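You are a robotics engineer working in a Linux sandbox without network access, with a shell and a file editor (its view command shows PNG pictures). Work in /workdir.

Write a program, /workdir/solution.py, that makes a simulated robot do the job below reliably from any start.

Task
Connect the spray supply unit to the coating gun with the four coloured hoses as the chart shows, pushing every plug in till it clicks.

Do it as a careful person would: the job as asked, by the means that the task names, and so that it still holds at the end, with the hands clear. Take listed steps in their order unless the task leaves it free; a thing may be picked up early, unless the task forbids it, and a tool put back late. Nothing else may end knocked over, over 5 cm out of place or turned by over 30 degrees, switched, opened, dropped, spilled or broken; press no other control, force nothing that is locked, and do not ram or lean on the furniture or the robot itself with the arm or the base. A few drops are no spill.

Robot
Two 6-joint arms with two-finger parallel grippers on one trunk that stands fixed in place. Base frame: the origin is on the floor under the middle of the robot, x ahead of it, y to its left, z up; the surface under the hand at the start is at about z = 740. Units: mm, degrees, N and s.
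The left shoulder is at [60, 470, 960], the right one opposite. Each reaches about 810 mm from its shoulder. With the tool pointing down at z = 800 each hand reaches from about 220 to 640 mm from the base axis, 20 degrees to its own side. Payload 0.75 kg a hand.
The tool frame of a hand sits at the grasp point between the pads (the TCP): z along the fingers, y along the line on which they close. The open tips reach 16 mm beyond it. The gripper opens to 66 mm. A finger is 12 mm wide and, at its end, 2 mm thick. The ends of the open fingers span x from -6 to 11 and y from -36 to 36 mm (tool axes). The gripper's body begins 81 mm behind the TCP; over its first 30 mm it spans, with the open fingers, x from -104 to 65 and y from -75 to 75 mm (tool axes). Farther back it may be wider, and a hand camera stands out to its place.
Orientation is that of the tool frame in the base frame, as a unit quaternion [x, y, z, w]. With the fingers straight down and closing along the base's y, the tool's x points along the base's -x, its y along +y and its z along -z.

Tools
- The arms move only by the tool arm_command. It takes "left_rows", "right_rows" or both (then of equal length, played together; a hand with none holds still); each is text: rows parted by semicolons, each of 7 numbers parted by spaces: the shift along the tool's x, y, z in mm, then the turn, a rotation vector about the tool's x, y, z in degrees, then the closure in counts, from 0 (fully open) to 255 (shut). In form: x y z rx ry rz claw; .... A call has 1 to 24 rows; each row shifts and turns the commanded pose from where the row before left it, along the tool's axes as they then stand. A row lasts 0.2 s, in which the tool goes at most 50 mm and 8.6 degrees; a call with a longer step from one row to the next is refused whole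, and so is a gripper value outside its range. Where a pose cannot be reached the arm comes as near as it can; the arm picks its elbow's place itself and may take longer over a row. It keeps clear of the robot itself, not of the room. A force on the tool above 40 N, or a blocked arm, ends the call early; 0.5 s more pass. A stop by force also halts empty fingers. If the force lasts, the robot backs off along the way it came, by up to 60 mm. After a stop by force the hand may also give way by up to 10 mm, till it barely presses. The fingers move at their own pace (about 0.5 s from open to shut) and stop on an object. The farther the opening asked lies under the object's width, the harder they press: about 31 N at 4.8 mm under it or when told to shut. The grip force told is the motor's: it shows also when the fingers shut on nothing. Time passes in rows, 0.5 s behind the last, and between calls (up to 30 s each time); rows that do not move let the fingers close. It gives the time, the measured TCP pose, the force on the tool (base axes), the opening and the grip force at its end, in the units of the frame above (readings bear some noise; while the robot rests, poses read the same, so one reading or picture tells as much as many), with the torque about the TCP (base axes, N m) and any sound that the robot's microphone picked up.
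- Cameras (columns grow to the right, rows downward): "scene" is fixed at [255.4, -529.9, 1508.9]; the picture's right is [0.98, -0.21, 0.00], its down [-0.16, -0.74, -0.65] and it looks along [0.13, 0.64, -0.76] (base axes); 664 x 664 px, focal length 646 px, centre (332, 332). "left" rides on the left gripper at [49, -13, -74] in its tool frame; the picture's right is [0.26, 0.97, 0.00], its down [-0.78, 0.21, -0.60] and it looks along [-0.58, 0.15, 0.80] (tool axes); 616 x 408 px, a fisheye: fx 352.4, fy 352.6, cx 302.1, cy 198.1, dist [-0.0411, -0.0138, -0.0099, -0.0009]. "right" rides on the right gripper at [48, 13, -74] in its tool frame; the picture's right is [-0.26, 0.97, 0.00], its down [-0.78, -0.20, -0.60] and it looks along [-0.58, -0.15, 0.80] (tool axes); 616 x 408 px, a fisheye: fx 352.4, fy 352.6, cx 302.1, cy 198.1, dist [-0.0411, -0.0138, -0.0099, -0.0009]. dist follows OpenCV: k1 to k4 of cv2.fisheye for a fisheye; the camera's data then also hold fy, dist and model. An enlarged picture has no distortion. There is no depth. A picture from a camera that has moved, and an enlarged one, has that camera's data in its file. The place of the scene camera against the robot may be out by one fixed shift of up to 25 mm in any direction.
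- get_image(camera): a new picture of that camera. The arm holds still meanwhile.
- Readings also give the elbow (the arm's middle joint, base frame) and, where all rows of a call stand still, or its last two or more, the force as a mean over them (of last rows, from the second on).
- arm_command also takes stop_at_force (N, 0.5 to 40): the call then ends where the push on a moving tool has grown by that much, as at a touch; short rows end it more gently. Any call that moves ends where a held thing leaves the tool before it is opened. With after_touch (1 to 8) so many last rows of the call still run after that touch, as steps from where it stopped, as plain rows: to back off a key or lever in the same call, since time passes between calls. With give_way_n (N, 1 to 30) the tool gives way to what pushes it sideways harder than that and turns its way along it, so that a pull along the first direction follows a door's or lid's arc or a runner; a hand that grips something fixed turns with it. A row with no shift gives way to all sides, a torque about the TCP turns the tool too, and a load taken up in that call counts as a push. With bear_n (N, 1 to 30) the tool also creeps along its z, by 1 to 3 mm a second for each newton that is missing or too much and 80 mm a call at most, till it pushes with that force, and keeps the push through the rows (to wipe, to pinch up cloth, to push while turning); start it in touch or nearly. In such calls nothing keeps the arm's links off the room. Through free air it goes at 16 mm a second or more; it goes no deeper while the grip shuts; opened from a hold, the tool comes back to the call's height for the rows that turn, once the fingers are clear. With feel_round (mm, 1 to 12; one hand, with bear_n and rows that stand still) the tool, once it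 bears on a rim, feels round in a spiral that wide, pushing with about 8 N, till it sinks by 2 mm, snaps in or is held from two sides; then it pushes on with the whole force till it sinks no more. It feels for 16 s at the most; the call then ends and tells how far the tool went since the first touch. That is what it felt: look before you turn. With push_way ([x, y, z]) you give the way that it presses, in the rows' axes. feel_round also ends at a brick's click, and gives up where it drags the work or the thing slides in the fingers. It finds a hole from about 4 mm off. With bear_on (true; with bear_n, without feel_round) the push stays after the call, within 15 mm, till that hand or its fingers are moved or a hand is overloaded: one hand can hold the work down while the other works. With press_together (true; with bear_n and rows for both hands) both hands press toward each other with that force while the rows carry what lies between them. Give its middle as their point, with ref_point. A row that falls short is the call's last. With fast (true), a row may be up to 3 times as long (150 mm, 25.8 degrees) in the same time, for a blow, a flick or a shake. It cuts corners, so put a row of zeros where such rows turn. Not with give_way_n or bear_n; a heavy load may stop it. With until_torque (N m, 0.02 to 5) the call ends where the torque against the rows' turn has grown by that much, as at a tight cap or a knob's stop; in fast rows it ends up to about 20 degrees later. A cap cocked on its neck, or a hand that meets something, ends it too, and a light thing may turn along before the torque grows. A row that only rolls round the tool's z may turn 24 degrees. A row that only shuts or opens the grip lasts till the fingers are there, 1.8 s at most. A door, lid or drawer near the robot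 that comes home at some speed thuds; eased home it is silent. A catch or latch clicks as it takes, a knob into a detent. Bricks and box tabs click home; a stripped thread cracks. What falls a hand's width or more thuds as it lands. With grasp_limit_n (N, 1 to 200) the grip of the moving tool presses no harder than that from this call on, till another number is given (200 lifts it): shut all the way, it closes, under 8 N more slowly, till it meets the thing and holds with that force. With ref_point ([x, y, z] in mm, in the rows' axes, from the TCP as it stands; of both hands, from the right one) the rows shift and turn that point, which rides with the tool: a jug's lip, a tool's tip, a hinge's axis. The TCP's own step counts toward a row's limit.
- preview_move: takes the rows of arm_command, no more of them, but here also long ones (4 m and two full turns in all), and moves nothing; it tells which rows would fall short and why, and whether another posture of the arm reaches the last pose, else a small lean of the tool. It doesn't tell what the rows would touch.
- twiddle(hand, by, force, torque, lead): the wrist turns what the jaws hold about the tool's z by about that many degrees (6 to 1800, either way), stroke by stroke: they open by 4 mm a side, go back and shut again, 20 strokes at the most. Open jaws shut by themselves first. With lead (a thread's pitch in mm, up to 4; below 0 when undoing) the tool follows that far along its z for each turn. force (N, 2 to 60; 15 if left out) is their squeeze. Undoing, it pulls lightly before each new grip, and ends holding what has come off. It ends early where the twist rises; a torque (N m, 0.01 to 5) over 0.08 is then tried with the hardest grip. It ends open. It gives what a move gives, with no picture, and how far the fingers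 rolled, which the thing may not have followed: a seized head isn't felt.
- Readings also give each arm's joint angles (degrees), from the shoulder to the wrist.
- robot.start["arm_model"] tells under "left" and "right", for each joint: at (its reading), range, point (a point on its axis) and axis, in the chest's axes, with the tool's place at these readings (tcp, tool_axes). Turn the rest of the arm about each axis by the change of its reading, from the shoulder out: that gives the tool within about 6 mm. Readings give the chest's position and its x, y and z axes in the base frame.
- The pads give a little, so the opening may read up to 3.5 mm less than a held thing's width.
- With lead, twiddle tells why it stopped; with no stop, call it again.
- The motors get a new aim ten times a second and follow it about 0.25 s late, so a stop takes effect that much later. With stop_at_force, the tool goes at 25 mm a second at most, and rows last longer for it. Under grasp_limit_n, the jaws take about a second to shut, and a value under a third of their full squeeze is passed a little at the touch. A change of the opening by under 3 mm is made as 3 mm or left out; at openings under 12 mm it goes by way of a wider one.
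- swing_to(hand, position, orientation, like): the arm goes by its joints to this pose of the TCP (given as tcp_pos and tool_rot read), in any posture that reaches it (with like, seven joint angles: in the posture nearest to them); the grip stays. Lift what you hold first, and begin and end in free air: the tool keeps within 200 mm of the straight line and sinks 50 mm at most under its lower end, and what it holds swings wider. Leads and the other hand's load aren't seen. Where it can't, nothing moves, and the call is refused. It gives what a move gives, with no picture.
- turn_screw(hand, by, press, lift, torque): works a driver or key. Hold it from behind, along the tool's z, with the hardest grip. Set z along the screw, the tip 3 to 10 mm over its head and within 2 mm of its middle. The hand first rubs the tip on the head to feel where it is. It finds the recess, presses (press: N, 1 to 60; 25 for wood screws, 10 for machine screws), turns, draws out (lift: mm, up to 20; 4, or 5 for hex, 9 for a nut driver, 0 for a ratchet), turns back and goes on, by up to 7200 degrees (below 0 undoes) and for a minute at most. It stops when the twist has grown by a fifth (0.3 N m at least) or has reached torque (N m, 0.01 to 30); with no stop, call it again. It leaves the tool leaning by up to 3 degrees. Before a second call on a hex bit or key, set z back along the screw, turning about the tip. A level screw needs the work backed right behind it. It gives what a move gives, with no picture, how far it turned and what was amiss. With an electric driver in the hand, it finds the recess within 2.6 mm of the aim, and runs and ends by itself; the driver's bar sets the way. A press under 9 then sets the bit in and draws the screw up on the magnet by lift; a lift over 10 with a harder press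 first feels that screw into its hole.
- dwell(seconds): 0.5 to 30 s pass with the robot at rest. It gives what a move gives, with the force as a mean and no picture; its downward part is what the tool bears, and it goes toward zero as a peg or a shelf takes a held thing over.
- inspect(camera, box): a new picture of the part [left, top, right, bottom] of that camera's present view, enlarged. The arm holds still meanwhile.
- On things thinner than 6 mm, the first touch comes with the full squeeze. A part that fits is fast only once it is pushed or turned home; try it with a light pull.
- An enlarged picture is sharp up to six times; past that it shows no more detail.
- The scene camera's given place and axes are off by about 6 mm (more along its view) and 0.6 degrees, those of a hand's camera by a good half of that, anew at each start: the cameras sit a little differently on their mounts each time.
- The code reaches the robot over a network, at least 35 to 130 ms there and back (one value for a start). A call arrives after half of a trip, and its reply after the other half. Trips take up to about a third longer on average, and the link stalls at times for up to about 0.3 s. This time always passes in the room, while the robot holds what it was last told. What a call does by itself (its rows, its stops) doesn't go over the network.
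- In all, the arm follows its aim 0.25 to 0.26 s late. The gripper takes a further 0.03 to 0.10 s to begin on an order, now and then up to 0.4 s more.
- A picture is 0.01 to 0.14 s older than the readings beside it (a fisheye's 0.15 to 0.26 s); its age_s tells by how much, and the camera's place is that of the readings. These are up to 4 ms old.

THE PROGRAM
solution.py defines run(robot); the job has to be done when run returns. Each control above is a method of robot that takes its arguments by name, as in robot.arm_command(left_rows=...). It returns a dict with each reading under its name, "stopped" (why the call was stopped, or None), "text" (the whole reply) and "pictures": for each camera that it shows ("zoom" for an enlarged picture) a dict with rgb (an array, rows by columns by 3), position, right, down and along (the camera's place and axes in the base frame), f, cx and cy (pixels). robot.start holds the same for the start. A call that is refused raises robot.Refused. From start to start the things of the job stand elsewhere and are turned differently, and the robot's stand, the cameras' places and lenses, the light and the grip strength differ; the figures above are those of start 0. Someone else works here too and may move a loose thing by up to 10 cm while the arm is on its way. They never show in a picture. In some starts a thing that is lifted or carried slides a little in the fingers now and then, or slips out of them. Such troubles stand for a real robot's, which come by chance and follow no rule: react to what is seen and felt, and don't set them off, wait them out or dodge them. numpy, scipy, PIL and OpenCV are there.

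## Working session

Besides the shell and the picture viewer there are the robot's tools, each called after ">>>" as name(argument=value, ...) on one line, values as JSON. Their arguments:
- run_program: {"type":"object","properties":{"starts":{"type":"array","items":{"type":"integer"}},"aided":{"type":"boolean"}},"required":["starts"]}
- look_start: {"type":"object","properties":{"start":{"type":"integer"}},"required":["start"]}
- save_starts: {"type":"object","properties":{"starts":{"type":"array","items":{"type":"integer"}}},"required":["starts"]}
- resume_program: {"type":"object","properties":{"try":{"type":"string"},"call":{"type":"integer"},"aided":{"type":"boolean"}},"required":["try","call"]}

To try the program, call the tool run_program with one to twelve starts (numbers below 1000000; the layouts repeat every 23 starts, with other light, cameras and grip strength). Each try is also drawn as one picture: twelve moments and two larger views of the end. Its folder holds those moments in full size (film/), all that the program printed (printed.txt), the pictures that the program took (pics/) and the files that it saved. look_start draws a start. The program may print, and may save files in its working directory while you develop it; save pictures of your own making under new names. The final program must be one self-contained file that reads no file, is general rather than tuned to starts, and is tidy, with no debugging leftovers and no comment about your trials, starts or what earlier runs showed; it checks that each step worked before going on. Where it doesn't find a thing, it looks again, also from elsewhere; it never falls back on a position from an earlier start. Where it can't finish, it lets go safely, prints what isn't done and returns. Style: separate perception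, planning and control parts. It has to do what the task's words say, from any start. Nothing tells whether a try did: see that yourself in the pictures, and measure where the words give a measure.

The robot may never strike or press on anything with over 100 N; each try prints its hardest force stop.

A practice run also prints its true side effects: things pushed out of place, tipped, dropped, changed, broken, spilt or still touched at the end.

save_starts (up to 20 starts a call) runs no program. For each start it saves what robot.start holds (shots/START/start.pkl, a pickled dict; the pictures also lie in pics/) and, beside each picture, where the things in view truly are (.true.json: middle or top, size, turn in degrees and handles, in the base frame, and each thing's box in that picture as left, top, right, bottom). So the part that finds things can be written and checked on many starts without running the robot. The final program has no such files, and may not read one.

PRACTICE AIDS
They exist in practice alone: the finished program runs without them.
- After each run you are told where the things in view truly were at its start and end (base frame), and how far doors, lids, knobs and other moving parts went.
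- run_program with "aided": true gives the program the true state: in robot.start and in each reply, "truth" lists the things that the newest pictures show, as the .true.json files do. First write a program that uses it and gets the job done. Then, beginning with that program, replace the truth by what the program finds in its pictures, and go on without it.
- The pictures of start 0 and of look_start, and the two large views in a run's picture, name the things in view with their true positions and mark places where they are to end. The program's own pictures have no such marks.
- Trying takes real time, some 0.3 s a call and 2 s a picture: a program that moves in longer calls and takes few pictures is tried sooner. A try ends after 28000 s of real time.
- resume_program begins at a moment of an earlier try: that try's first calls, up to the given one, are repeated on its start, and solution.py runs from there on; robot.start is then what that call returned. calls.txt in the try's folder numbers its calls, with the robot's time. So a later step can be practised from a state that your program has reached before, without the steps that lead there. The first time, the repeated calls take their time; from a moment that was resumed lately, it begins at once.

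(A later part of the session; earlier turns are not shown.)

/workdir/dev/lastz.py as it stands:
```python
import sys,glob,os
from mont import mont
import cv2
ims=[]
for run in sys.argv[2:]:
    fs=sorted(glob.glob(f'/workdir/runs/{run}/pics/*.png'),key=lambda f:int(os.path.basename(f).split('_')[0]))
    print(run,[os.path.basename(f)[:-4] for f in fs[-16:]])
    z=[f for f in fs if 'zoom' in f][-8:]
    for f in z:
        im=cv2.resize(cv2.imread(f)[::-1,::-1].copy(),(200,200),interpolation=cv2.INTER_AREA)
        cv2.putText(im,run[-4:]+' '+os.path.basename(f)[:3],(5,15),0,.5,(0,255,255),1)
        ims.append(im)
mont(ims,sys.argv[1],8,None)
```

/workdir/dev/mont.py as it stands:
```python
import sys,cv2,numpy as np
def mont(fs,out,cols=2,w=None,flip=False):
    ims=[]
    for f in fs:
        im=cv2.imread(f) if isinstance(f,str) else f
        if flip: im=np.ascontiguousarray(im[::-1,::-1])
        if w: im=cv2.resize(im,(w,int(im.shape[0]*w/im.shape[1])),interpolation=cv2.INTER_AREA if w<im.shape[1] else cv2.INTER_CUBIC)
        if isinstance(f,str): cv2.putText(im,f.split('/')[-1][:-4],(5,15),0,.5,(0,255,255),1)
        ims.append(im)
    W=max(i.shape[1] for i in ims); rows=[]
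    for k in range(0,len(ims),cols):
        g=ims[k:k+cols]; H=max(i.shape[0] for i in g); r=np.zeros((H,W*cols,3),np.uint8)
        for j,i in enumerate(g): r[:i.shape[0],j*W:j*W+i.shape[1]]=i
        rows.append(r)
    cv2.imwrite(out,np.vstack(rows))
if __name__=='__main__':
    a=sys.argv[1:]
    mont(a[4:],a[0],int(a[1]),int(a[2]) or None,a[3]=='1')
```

>>> run_program(starts=[2025,2026,2027,2028,2031,2033,2038,2041,2043,2044,2046,2057])

```text
start 2025: the program ran to its end; ended at 532 s after 332 calls; force stops 6, the hardest at 40 N; side effects: none; picture: runs/065_start2025/film.png
truly, at the start (base frame, mm): blue spray hose middle [452.0, -99.0, 744.0]; blue hose plug middle [433.0, 157.0, 747.0], turned 4.0 degrees; blue hose plug middle [471.0, -355.0, 747.0], turned -175.0 degrees; yellow spray hose middle [298.0, 50.0, 744.0]; yellow hose plug middle [294.0, 307.0, 747.0], turned 1.0 degrees; yellow hose plug middle [301.0, -206.0, 747.0], turned -179.0 degrees; red spray hose middle [469.0, 6.0, 744.0]; red hose plug middle [458.0, 262.0, 747.0], turned 2.0 degrees; red hose plug middle [481.0, -251.0, 747.0], turned -177.0 degrees; white spray hose middle [353.0, -9.0, 744.0]; white hose plug middle [343.0, 248.0, 747.0], turned 2.0 degrees; white hose plug middle [363.0, -265.0, 747.0], turned -178.0 degrees
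truly, at the end (base frame, mm): blue spray hose middle [390.0, 48.0, 764.0]; blue hose plug middle [493.0, 213.0, 790.0], turned -87.0 degrees; blue hose plug middle [493.0, -122.0, 790.0], turned -92.0 degrees; yellow spray hose middle [371.0, 46.0, 767.0]; yellow hose plug middle [494.0, 168.0, 790.0], turned -89.0 degrees; yellow hose plug middle [494.0, -31.0, 790.0], turned -89.0 degrees; red spray hose middle [385.0, -2.0, 766.0]; red hose plug middle [494.0, 122.0, 790.0], turned -90.0 degrees; red hose plug middle [494.0, -169.0, 790.0], turned -90.0 degrees; white spray hose middle [365.0, -4.0, 767.0]; white hose plug middle [494.0, 76.0, 790.0], turned -90.0 degrees; white hose plug middle [494.0, -77.0, 789.0], turned -88.0 degrees; basket top plate middle [402.0, -550.0, 752.0], turned -90.0 degrees; brass basket nut middle [512.0, -525.0, 746.0], turned 90.0 degrees; brass basket nut middle [512.0, -470.0, 746.0], turned 90.0 degrees; brass basket nut middle [512.0, -580.0, 746.0], turned 90.0 degrees

start 2026: the program ran to its end; ended at 491 s after 314 calls; force stops 10, the hardest at 40 N; side effects: none; picture: runs/065_start2026/film.png
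truly, at the start (base frame, mm): blue spray hose middle [400.0, 44.0, 746.0]; blue hose plug middle [403.0, 301.0, 747.0], turned 0.0 degrees; blue hose plug middle [413.0, -213.0, 747.0], turned -172.0 degrees; yellow spray hose middle [253.0, 8.0, 744.0]; yellow hose plug middle [261.0, 265.0, 747.0], turned -2.0 degrees; yellow hose plug middle [246.0, -248.0, 747.0], turned 178.0 degrees; red spray hose middle [426.0, -63.0, 744.0]; red hose plug middle [375.0, 188.0, 747.0], turned 9.0 degrees; red hose plug middle [482.0, -314.0, 747.0], turned -164.0 degrees; white spray hose middle [288.0, 138.0, 744.0]; white hose plug middle [295.0, 395.0, 747.0], turned -1.0 degrees; white hose plug middle [282.0, -119.0, 747.0], turned 179.0 degrees; hose chart middle [679.0, 51.0, 885.0], turned -90.0 degrees; brass basket nut middle [462.0, -420.0, 746.0], turned 90.0 degrees
truly, at the end (base frame, mm): blue spray hose middle [339.0, 96.0, 770.0]; blue hose plug middle [444.0, 264.0, 790.0], turned 91.0 degrees; blue hose plug middle [443.0, -72.0, 790.0], turned 87.0 degrees; yellow spray hose middle [325.0, 88.0, 767.0]; yellow hose plug middle [443.0, 218.0, 790.0], turned -88.0 degrees; yellow hose plug middle [444.0, 19.0, 790.0], turned -89.0 degrees; red spray hose middle [332.0, 39.0, 766.0]; red hose plug middle [444.0, 172.0, 790.0], turned -90.0 degrees; red hose plug middle [444.0, -118.0, 789.0], turned -91.0 degrees; white spray hose middle [315.0, 57.0, 769.0]; white hose plug middle [444.0, 126.0, 790.0], turned -90.0 degrees; white hose plug middle [444.0, -27.0, 790.0], turned -90.0 degrees; basket top plate middle [352.0, -500.0, 752.0], turned -90.0 degrees; brass basket nut middle [462.0, -530.0, 746.0], turned 90.0 degrees; brass basket nut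 middle [462.0, -475.0, 746.0], turned 90.0 degrees; brass basket nut middle [462.0, -420.0, 746.0], turned 90.0 degrees

start 2027: the program ran to its end; ended at 462 s after 291 calls; force stops 10, the hardest at 40 N; side effects: none; picture: runs/065_start2027/film.png
truly, at the start (base frame, mm): blue spray hose middle [353.0, 1.0, 747.0]; blue hose plug middle [385.0, 255.0, 748.0], turned -7.0 degrees; blue hose plug middle [344.0, -256.0, 748.0], turned -177.0 degrees; yellow spray hose middle [351.0, 8.0, 746.0]; yellow hose plug middle [292.0, 257.0, 747.0], turned 10.0 degrees; yellow hose plug middle [425.0, -238.0, 748.0], turned -163.0 degrees; red spray hose middle [459.0, 102.0, 744.0]; red hose plug middle [407.0, 353.0, 747.0], turned 12.0 degrees; red hose plug middle [512.0, -149.0, 747.0], turned -168.0 degrees; white spray hose middle [358.0, 72.0, 746.0]; white hose plug middle [334.0, 328.0, 747.0], turned 6.0 degrees; white hose plug middle [361.0, -183.0, 748.0], turned 175.0 degrees
truly, at the end (base frame, mm): blue spray hose middle [390.0, 147.0, 772.0]; blue hose plug middle [494.0, 314.0, 790.0], turned -89.0 degrees; blue hose plug middle [494.0, -23.0, 790.0], turned -91.0 degrees; yellow spray hose middle [375.0, 143.0, 765.0]; yellow hose plug middle [494.0, 268.0, 790.0], turned -90.0 degrees; yellow hose plug middle [493.0, 68.0, 789.0], turned -87.0 degrees; red spray hose middle [383.0, 96.0, 767.0]; red hose plug middle [494.0, -69.0, 790.0], turned -90.0 degrees; white spray hose middle [365.0, 99.0, 765.0]; white hose plug middle [493.0, 22.0, 789.0], turned -87.0 degrees; basket top plate middle [402.0, -450.0, 752.0], turned -90.0 degrees; basket frame middle [492.0, -620.0, 788.0], turned -90.0 degrees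; brass basket nut middle [512.0, -480.0, 746.0], turned 90.0 degrees; brass basket nut middle [512.0, -425.0, 746.0], turned 90.0 degrees; brass basket nut middle [512.0, -370.0, 746.0], turned 90.0 degrees; basket hanger rod middle [587.0, -450.0, 790.0], turned 90.0 degrees

start 2028: the program ran to its end; ended at 518 s after 333 calls; force stops 10, the hardest at 40 N; side effects: none; picture: runs/065_start2028/film.png
truly, at the start (base frame, mm): blue spray hose middle [484.0, 142.0, 748.0]; blue hose plug middle [447.0, 396.0, 748.0], turned -164.0 degrees; blue hose plug middle [493.0, -114.0, 747.0], turned -2.0 degrees; yellow spray hose middle [301.0, 146.0, 744.0]; yellow hose plug middle [306.0, 402.0, 747.0], turned -1.0 degrees; yellow hose plug middle [296.0, -111.0, 747.0], turned 179.0 degrees; red spray hose middle [402.0, 58.0, 744.0]; red hose plug middle [413.0, 315.0, 747.0], turned -2.0 degrees; red hose plug middle [391.0, -198.0, 747.0], turned 178.0 degrees; white spray hose middle [450.0, 237.0, 744.0]; white hose plug middle [482.0, 492.0, 747.0], turned -7.0 degrees; white hose plug middle [432.0, -19.0, 747.0], turned -179.0 degrees
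truly, at the end (base frame, mm): blue spray hose middle [388.0, 193.0, 768.0]; blue hose plug middle [493.0, 363.0, 790.0], turned 94.0 degrees; blue hose plug middle [493.0, 28.0, 789.0], turned 85.0 degrees; yellow spray hose middle [375.0, 195.0, 767.0]; yellow hose plug middle [494.0, 318.0, 790.0], turned -91.0 degrees; yellow hose plug middle [494.0, 118.0, 790.0], turned -88.0 degrees; red spray hose middle [386.0, 151.0, 767.0]; red hose plug middle [494.0, 272.0, 790.0], turned -90.0 degrees; red hose plug middle [493.0, -18.0, 790.0], turned -94.0 degrees; white spray hose middle [365.0, 158.0, 767.0]; white hose plug middle [493.0, 226.0, 790.0], turned -89.0 degrees; white hose plug middle [494.0, 73.0, 790.0], turned -90.0 degrees; basket top plate middle [402.0, -400.0, 752.0], turned -90.0 degrees; basket frame middle [492.0, -570.0, 788.0], turned -90.0 degrees; glass basket tube middle [422.0, -723.0, 787.0], turned -90.0 degrees; brass basket nut middle [512.0, -430.0, 746.0], turned 90.0 degrees
white hose to socket 2 of the gun unit: the plug cannot be seen from close by

start 2031: the program ran to its end; ended at 508 s after 307 calls; force stops 6, the hardest at 40 N; side effects: none; picture: runs/065_start2031/film.png
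truly, at the start (base frame, mm): blue spray hose middle [396.0, -4.0, 744.0]; blue hose plug middle [336.0, 245.0, 747.0], turned 13.0 degrees; blue hose plug middle [454.0, -254.0, 747.0], turned -168.0 degrees; yellow spray hose middle [246.0, 45.0, 744.0]; yellow hose plug middle [234.0, 301.0, 747.0], turned 3.0 degrees; yellow hose plug middle [258.0, -212.0, 747.0], turned -177.0 degrees; red spray hose middle [437.0, 102.0, 745.0]; red hose plug middle [430.0, 359.0, 747.0], turned 6.0 degrees; red hose plug middle [418.0, -153.0, 748.0], turned 171.0 degrees; white spray hose middle [304.0, 45.0, 744.0]; white hose plug middle [291.0, 301.0, 747.0], turned 3.0 degrees; white hose plug middle [316.0, -212.0, 747.0], turned -177.0 degrees
truly, at the end (base frame, mm): blue spray hose middle [342.0, 85.0, 764.0]; blue hose plug middle [443.0, 263.0, 790.0], turned -86.0 degrees; blue hose plug middle [443.0, -73.0, 789.0], turned -90.0 degrees; yellow spray hose middle [317.0, 103.0, 768.0]; yellow hose plug middle [444.0, 217.0, 790.0], turned -88.0 degrees; yellow hose plug middle [444.0, 19.0, 790.0], turned -88.0 degrees; red spray hose middle [347.0, 58.0, 768.0]; red hose plug middle [443.0, 173.0, 790.0], turned -94.0 degrees; red hose plug middle [444.0, -119.0, 790.0], turned -90.0 degrees; white spray hose middle [315.0, 60.0, 768.0]; white hose plug middle [444.0, 126.0, 790.0], turned -90.0 degrees; white hose plug middle [444.0, -27.0, 790.0], turned -89.0 degrees; basket top plate middle [352.0, -500.0, 752.0], turned -90.0 degrees; brass basket nut middle [462.0, -530.0, 746.0], turned 90.0 degrees; basket hanger rod middle [537.0, -500.0, 790.0], turned 90.0 degrees; hanger stand middle [537.0, -500.0, 753.0], turned -90.0 degrees

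start 2033: the program ran to its end; ended at 540 s after 338 calls; force stops 4, the hardest at 40 N; side effects: none; picture: runs/065_start2033/film.png
truly, at the start (base frame, mm): blue spray hose middle [410.0, 154.0, 744.0]; blue hose plug middle [402.0, 409.0, 747.0], turned -1.0 degrees; blue hose plug middle [442.0, -101.0, 747.0], turned -172.0 degrees; yellow spray hose middle [242.0, -1.0, 744.0]; yellow hose plug middle [236.0, 256.0, 747.0], turned 1.0 degrees; yellow hose plug middle [248.0, -257.0, 747.0], turned -179.0 degrees; red spray hose middle [384.0, 81.0, 744.0]; red hose plug middle [387.0, 338.0, 747.0], turned 0.0 degrees; red hose plug middle [366.0, -174.0, 747.0], turned 172.0 degrees; white spray hose middle [292.0, 96.0, 744.0]; white hose plug middle [308.0, 352.0, 747.0], turned -4.0 degrees; white hose plug middle [277.0, -161.0, 747.0], turned 176.0 degrees; hose chart middle [687.0, 83.0, 885.0], turned -99.0 degrees
truly, at the end (base frame, mm): blue spray hose middle [341.0, 100.0, 765.0]; blue hose plug middle [444.0, 263.0, 790.0], turned -88.0 degrees; blue hose plug middle [444.0, -73.0, 790.0], turned -90.0 degrees; yellow spray hose middle [320.0, 96.0, 767.0]; yellow hose plug middle [444.0, 218.0, 790.0], turned -90.0 degrees; yellow hose plug middle [444.0, 19.0, 790.0], turned -89.0 degrees; red spray hose middle [337.0, 47.0, 765.0]; red hose plug middle [443.0, 172.0, 790.0], turned -90.0 degrees; red hose plug middle [444.0, -119.0, 790.0], turned -90.0 degrees; white spray hose middle [314.0, 47.0, 769.0]; white hose plug middle [443.0, 126.0, 790.0], turned -91.0 degrees; white hose plug middle [444.0, -27.0, 790.0], turned -89.0 degrees; basket top plate middle [352.0, -500.0, 752.0], turned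 -90.0 degrees; brass basket nut middle [462.0, -475.0, 746.0], turned 90.0 degrees; brass basket nut middle [462.0, -530.0, 746.0], turned 90.0 degrees; brass basket nut middle [462.0, -420.0, 746.0], turned 90.0 degrees
blue hose to socket 3 of the gun unit: the plug lies badly in the fingers

start 2038: the program ran to its end; ended at 482 s after 306 calls; force stops 11, the hardest at 40 N; side effects: none; picture: runs/065_start2038/film.png
truly, at the start (base frame, mm): blue spray hose middle [388.0, 94.0, 747.0]; blue hose plug middle [403.0, 349.0, 748.0], turned -1.0 degrees; blue hose plug middle [374.0, -160.0, 747.0], turned -178.0 degrees; yellow spray hose middle [278.0, 41.0, 744.0]; yellow hose plug middle [255.0, 297.0, 747.0], turned 5.0 degrees; yellow hose plug middle [302.0, -214.0, 747.0], turned -175.0 degrees; red spray hose middle [390.0, 172.0, 745.0]; red hose plug middle [398.0, 428.0, 747.0], turned -3.0 degrees; red hose plug middle [366.0, -82.0, 748.0], turned 167.0 degrees; white spray hose middle [294.0, 126.0, 744.0]; white hose plug middle [279.0, 382.0, 747.0], turned 3.0 degrees; white hose plug middle [309.0, -131.0, 747.0], turned -177.0 degrees
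truly, at the end (base frame, mm): blue spray hose middle [350.0, 190.0, 771.0]; blue hose plug middle [444.0, 364.0, 790.0], turned 55.0 degrees; blue hose plug middle [443.0, 26.0, 790.0], turned -87.0 degrees; yellow spray hose middle [319.0, 200.0, 770.0]; yellow hose plug middle [444.0, 318.0, 790.0], turned -90.0 degrees; yellow hose plug middle [444.0, 119.0, 790.0], turned -89.0 degrees; red spray hose middle [346.0, 159.0, 767.0]; red hose plug middle [444.0, 272.0, 790.0], turned -90.0 degrees; red hose plug middle [443.0, -18.0, 789.0], turned -95.0 degrees; white spray hose middle [315.0, 166.0, 767.0]; white hose plug middle [444.0, 226.0, 790.0], turned -90.0 degrees; white hose plug middle [443.0, 73.0, 789.0], turned -87.0 degrees; basket top plate middle [352.0, -400.0, 752.0], turned -90.0 degrees; basket frame middle [442.0, -570.0, 788.0], turned -90.0 degrees; glass basket tube middle [372.0, -723.0, 787.0], turned -90.0 degrees; brass basket nut middle [462.0, -430.0, 746.0], turned 90.0 degrees

start 2041: the program ran to its end; ended at 505 s after 322 calls; force stops 13, the hardest at 40 N; side effects: none; picture: runs/065_start2041/film.png
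truly, at the start (base frame, mm): blue spray hose middle [437.0, -92.0, 744.0]; blue hose plug middle [474.0, 162.0, 747.0], turned 0.0 degrees; blue hose plug middle [388.0, -345.0, 747.0], turned 174.0 degrees; yellow spray hose middle [307.0, -36.0, 745.0]; yellow hose plug middle [355.0, 205.0, 748.0], turned -29.0 degrees; yellow hose plug middle [342.0, -287.0, 747.0], turned -165.0 degrees; red spray hose middle [412.0, -72.0, 745.0]; red hose plug middle [404.0, 183.0, 747.0], turned -3.0 degrees; red hose plug middle [435.0, -328.0, 747.0], turned -175.0 degrees; white spray hose middle [322.0, 77.0, 744.0]; white hose plug middle [284.0, 329.0, 747.0], turned 2.0 degrees; white hose plug middle [392.0, -169.0, 747.0], turned -161.0 degrees
truly, at the end (base frame, mm): blue spray hose middle [392.0, 41.0, 764.0]; blue hose plug middle [494.0, 214.0, 790.0], turned -90.0 degrees; blue hose plug middle [494.0, -123.0, 790.0], turned -90.0 degrees; yellow spray hose middle [377.0, 52.0, 766.0]; yellow hose plug middle [494.0, 168.0, 790.0], turned -90.0 degrees; yellow hose plug middle [493.0, -32.0, 790.0], turned -89.0 degrees; red spray hose middle [385.0, -5.0, 765.0]; red hose plug middle [494.0, 122.0, 790.0], turned -90.0 degrees; red hose plug middle [494.0, -169.0, 790.0], turned -91.0 degrees; white spray hose middle [365.0, 9.0, 765.0]; white hose plug middle [494.0, 76.0, 790.0], turned -92.0 degrees; white hose plug middle [493.0, -77.0, 789.0], turned -89.0 degrees; basket top plate middle [402.0, -550.0, 752.0], turned -90.0 degrees; brass basket nut middle [512.0, -525.0, 746.0], turned 90.0 degrees; brass basket nut middle [512.0, -470.0, 746.0], turned 90.0 degrees; brass basket nut middle [512.0, -580.0, 746.0], turned 90.0 degrees

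start 2043: the program ran to its end; ended at 736 s after 468 calls; force stops 5, the hardest at 40 N; side effects: none; picture: runs/065_start2043/film.png
truly, at the start (base frame, mm): blue spray hose middle [382.0, 134.0, 748.0]; blue hose plug middle [336.0, 383.0, 748.0], turned 23.0 degrees; blue hose plug middle [371.0, -120.0, 748.0], turned 177.0 degrees; yellow spray hose middle [246.0, 128.0, 744.0]; yellow hose plug middle [236.0, 385.0, 747.0], turned 2.0 degrees; yellow hose plug middle [256.0, -128.0, 747.0], turned -178.0 degrees; red spray hose middle [417.0, -20.0, 745.0]; red hose plug middle [435.0, 229.0, 748.0], turned -19.0 degrees; red hose plug middle [452.0, -272.0, 748.0], turned -170.0 degrees; white spray hose middle [344.0, 105.0, 744.0]; white hose plug middle [398.0, 356.0, 747.0], turned -12.0 degrees; white hose plug middle [297.0, -147.0, 747.0], turned 169.0 degrees; hose chart middle [711.0, -34.0, 885.0], turned -92.0 degrees; brass basket nut middle [462.0, -420.0, 746.0], turned 90.0 degrees
truly, at the end (base frame, mm): blue spray hose middle [340.0, 104.0, 771.0]; blue hose plug middle [444.0, 263.0, 790.0], turned -88.0 degrees; blue hose plug middle [444.0, -73.0, 790.0], turned -91.0 degrees; yellow spray hose middle [321.0, 94.0, 768.0]; yellow hose plug middle [443.0, 217.0, 790.0], turned -89.0 degrees; yellow hose plug middle [444.0, 19.0, 790.0], turned -87.0 degrees; red spray hose middle [333.0, 37.0, 767.0]; red hose plug middle [444.0, 172.0, 790.0], turned -90.0 degrees; red hose plug middle [444.0, -119.0, 790.0], turned -89.0 degrees; white spray hose middle [314.0, 51.0, 771.0]; white hose plug middle [444.0, -27.0, 790.0], turned -90.0 degrees; basket top plate middle [352.0, -500.0, 752.0],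 turned -90.0 degrees; brass basket nut middle [462.0, -530.0, 746.0], turned 90.0 degrees; brass basket nut middle [462.0, -475.0, 746.0], turned 90.0 degrees; brass basket nut middle [462.0, -420.0, 746.0], turned 90.0 degrees; basket frame middle [442.0, -670.0, 788.0], turned -90.0 degrees
red hose to socket 3 of the supply unit: the fingers are 0 mm apart, so they do not hold the plug
blue hose to socket 1 of the supply unit: the plug was not found

start 2044: the program ran to its end; ended at 444 s after 282 calls; force stops 7, the hardest at 40 N; side effects: none; picture: runs/065_start2044/film.png
truly, at the start (base frame, mm): blue spray hose middle [415.0, 48.0, 744.0]; blue hose plug middle [407.0, 304.0, 747.0], turned 2.0 degrees; blue hose plug middle [423.0, -209.0, 747.0], turned -178.0 degrees; yellow spray hose middle [273.0, -38.0, 744.0]; yellow hose plug middle [262.0, 219.0, 747.0], turned 3.0 degrees; yellow hose plug middle [289.0, -295.0, 747.0], turned -172.0 degrees; red spray hose middle [382.0, -14.0, 744.0]; red hose plug middle [391.0, 243.0, 747.0], turned -2.0 degrees; red hose plug middle [373.0, -270.0, 747.0], turned 178.0 degrees; white spray hose middle [329.0, 67.0, 744.0]; white hose plug middle [355.0, 322.0, 747.0], turned -7.0 degrees; white hose plug middle [325.0, -190.0, 747.0], turned -174.0 degrees; hose chart middle [704.0, 51.0, 885.0], turned -88.0 degrees
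truly, at the end (base frame, mm): blue spray hose middle [341.0, 49.0, 766.0]; blue hose plug middle [443.0, 213.0, 790.0], turned -87.0 degrees; blue hose plug middle [444.0, -123.0, 790.0], turned -90.0 degrees; yellow spray hose middle [320.0, 46.0, 766.0]; yellow hose plug middle [444.0, 167.0, 790.0], turned -88.0 degrees; yellow hose plug middle [444.0, -31.0, 790.0], turned -88.0 degrees; red spray hose middle [336.0, -3.0, 766.0]; red hose plug middle [444.0, 122.0, 790.0], turned -90.0 degrees; red hose plug middle [444.0, -169.0, 790.0], turned -91.0 degrees; white spray hose middle [314.0, -3.0, 768.0]; white hose plug middle [444.0, 76.0, 790.0], turned -91.0 degrees; white hose plug middle [444.0, -77.0, 790.0], turned -90.0 degrees; basket top plate middle [352.0, -550.0, 752.0], turned -90.0 degrees; brass basket nut middle [462.0, -525.0, 746.0], turned 90.0 degrees; brass basket nut middle [462.0, -470.0, 746.0], turned 90.0 degrees; brass basket nut middle [462.0, -580.0, 746.0], turned 90.0 degrees

start 2046: the program ran to its end; ended at 511 s after 328 calls; force stops 8, the hardest at 40 N; side effects: none; picture: runs/065_start2046/film.png
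truly, at the start (base frame, mm): blue spray hose middle [433.0, 28.0, 744.0]; blue hose plug middle [442.0, 277.0, 747.0], turned -14.0 degrees; blue hose plug middle [500.0, -216.0, 747.0], turned -157.0 degrees; yellow spray hose middle [291.0, 142.0, 744.0]; yellow hose plug middle [298.0, 398.0, 747.0], turned -2.0 degrees; yellow hose plug middle [283.0, -115.0, 747.0], turned 178.0 degrees; red spray hose middle [452.0, 15.0, 747.0]; red hose plug middle [477.0, 271.0, 748.0], turned -6.0 degrees; red hose plug middle [421.0, -240.0, 748.0], turned 176.0 degrees; white spray hose middle [362.0, 204.0, 744.0]; white hose plug middle [394.0, 457.0, 747.0], turned -10.0 degrees; white hose plug middle [343.0, -52.0, 747.0], turned 174.0 degrees
truly, at the end (base frame, mm): blue spray hose middle [387.0, 145.0, 769.0]; blue hose plug middle [494.0, 313.0, 790.0], turned -88.0 degrees; blue hose plug middle [494.0, -23.0, 790.0], turned -90.0 degrees; yellow spray hose middle [376.0, 152.0, 770.0]; yellow hose plug middle [493.0, 268.0, 789.0], turned -90.0 degrees; yellow hose plug middle [494.0, 69.0, 790.0], turned -89.0 degrees; red spray hose middle [387.0, 100.0, 767.0]; red hose plug middle [494.0, 222.0, 790.0], turned -117.0 degrees; red hose plug middle [493.0, -69.0, 789.0], turned -87.0 degrees; white spray hose middle [365.0, 109.0, 767.0]; white hose plug middle [494.0, 176.0, 790.0], turned -90.0 degrees; white hose plug middle [494.0, 23.0, 790.0], turned -90.0 degrees; basket top plate middle [402.0, -450.0, 752.0], turned -90.0 degrees; basket frame middle [492.0, -620.0, 788.0], turned -90.0 degrees; brass basket nut middle [512.0, -480.0, 746.0], turned 90.0 degrees; brass basket nut middle [512.0, -425.0, 746.0], turned 90.0 degrees

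start 2057: the program ran to its end; ended at 589 s after 384 calls; force stops 13, the hardest at 54 N; side effects: none; picture: runs/065_start2057/film.png
truly, at the start (base frame, mm): blue spray hose middle [413.0, 298.0, 745.0]; blue hose plug middle [355.0, 548.0, 747.0], turned 10.0 degrees; blue hose plug middle [484.0, 51.0, 747.0], turned -162.0 degrees; yellow spray hose middle [304.0, 84.0, 744.0]; yellow hose plug middle [288.0, 340.0, 747.0], turned 4.0 degrees; yellow hose plug middle [321.0, -172.0, 747.0], turned -175.0 degrees; red spray hose middle [404.0, 154.0, 744.0]; red hose plug middle [470.0, 402.0, 747.0], turned -15.0 degrees; red hose plug middle [377.0, -100.0, 747.0], turned -175.0 degrees; white spray hose middle [319.0, 267.0, 744.0]; white hose plug middle [289.0, 522.0, 747.0], turned 7.0 degrees; white hose plug middle [341.0, 11.0, 747.0], turned -178.0 degrees; basket frame middle [492.0, -520.0, 788.0], turned -90.0 degrees; basket top plate middle [402.0, -350.0, 752.0], turned -90.0 degrees; glass basket tube middle [422.0, -673.0, 787.0], turned -90.0 degrees; brass basket nut middle [512.0, -380.0, 746.0], turned 90.0 degrees
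truly, at the end (base frame, mm): blue spray hose middle [389.0, 248.0, 773.0]; blue hose plug middle [493.0, 414.0, 790.0], turned -89.0 degrees; blue hose plug middle [494.0, 77.0, 790.0], turned -91.0 degrees; yellow spray hose middle [369.0, 271.0, 763.0]; yellow hose plug middle [493.0, 368.0, 789.0], turned -88.0 degrees; yellow hose plug middle [494.0, 168.0, 790.0], turned -88.0 degrees; red spray hose middle [379.0, 185.0, 767.0]; red hose plug middle [494.0, 322.0, 790.0], turned -89.0 degrees; red hose plug middle [493.0, 32.0, 790.0], turned -94.0 degrees; white spray hose middle [365.0, 210.0, 769.0]; white hose plug middle [494.0, 276.0, 790.0], turned -91.0 degrees; white hose plug middle [494.0, 123.0, 790.0], turned -88.0 degrees; basket frame middle [492.0, -520.0, 788.0], turned -90.0 degrees; basket top plate middle [402.0, -350.0, 752.0], turned -90.0 degrees; glass basket tube middle [482.0, -673.0, 787.0], turned -90.0 degrees; brass basket nut middle [512.0, -380.0, 746.0], turned 90.0 degrees
red hose to socket 3 of the supply unit: the plug lies badly in the fingers
```

```bash
cd /workdir/dev; python lastz.py ../tmp/m.png 065_start2027 065_start2043 065_start2038 065_start2046 065_start2057; cmp ../solution.py ../runs/065_start2057/solution.py && echo "same file"
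```

```text
065_start2027 ['302_zoom', '313_left', '314_zoom', '315_zoom', '316_zoom', '317_zoom', '319_left', '320_zoom', '321_zoom', '322_zoom', '323_zoom', '325_left', '326_zoom', '327_zoom', '328_zoom', '329_zoom']
065_start2043 ['483_left', '484_zoom', '487_zoom', '493_zoom', '495_zoom', '497_zoom', '507_left', '508_zoom', '509_zoom', '510_zoom', '511_zoom', '513_left', '514_zoom', '515_zoom', '516_zoom', '517_zoom']
065_start2038 ['311_left', '312_zoom', '315_zoom', '321_zoom', '323_zoom', '325_zoom', '335_left', '336_zoom', '337_zoom', '338_zoom', '339_zoom', '341_left', '342_zoom', '343_zoom', '344_zoom', '345_zoom']
065_start2046 ['334_left', '335_zoom', '339_zoom', '345_zoom', '347_zoom', '349_zoom', '359_left', '360_zoom', '361_zoom', '362_zoom', '363_zoom', '365_left', '366_zoom', '367_zoom', '368_zoom', '369_zoom']
065_start2057 ['395_left', '396_zoom', '399_zoom', '406_zoom', '409_zoom', '411_zoom', '419_left', '420_zoom', '421_zoom', '422_zoom', '423_zoom', '425_left', '426_zoom', '427_zoom', '428_zoom', '429_zoom']
same file
```

View /workdir/tmp/m.png

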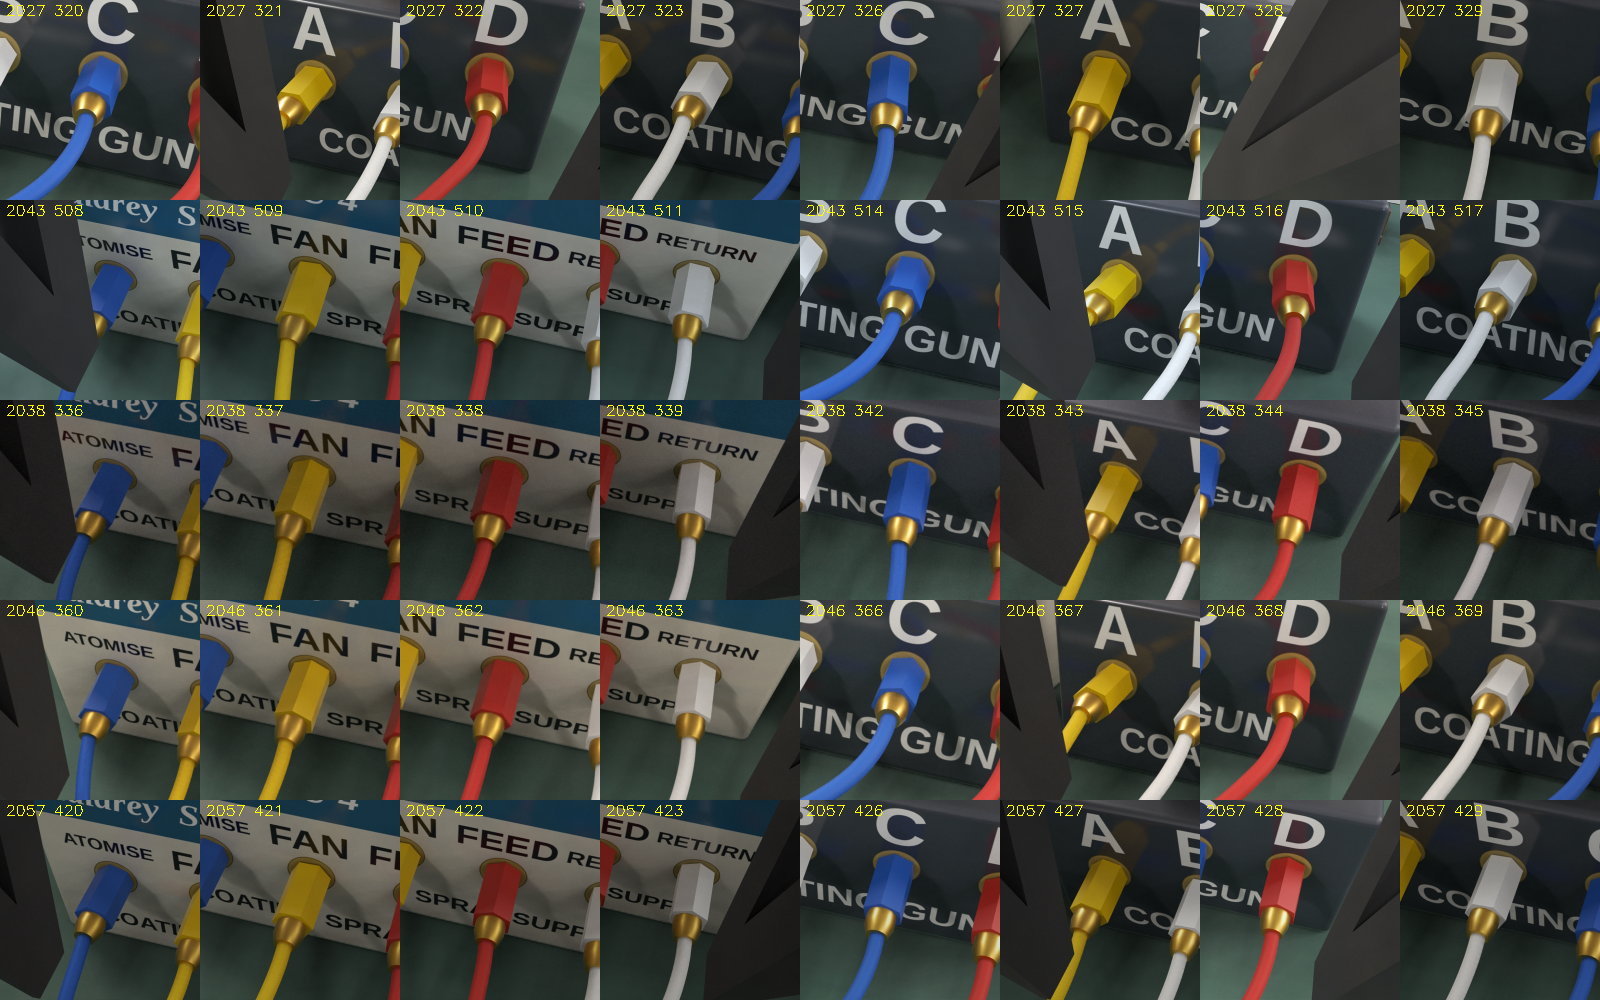

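```bash
cd /workdir/runs; python ../dev/mont.py ../tmp/m.png 4 340 1 065_start2027/pics/31[4-7]_zoom.png; cd ..; grep -c "" solution.py; grep -n "^import\|^from\|open(\|_wrap\|LOG" solution.py
```

```text
2014
7:import copy
8:import itertools
9:import re
10:from contextlib import suppress
11:from dataclasses import dataclass, field, replace
12:from functools import cached_property, partial
14:import cv2
15:import numpy as np
16:from scipy.optimize import least_squares
17:from scipy.spatial.transform import Rotation
```

View /workdir/tmp/m.png

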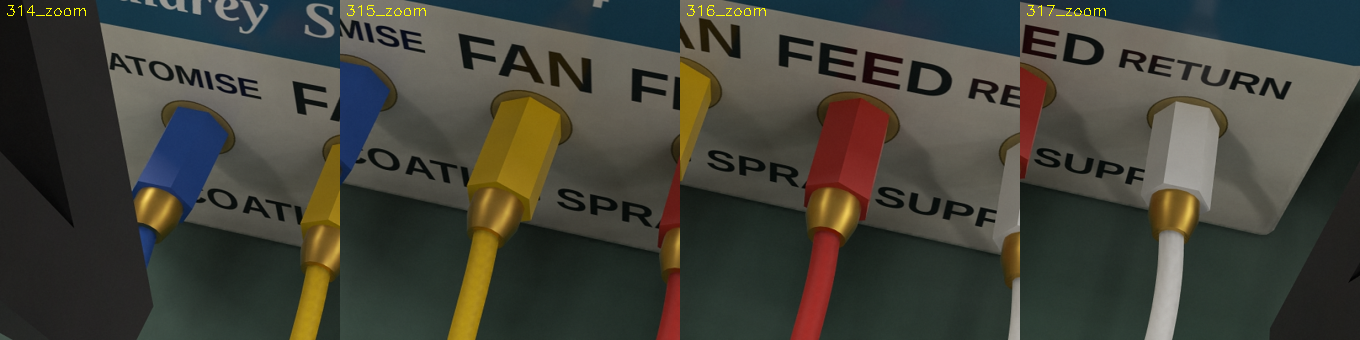

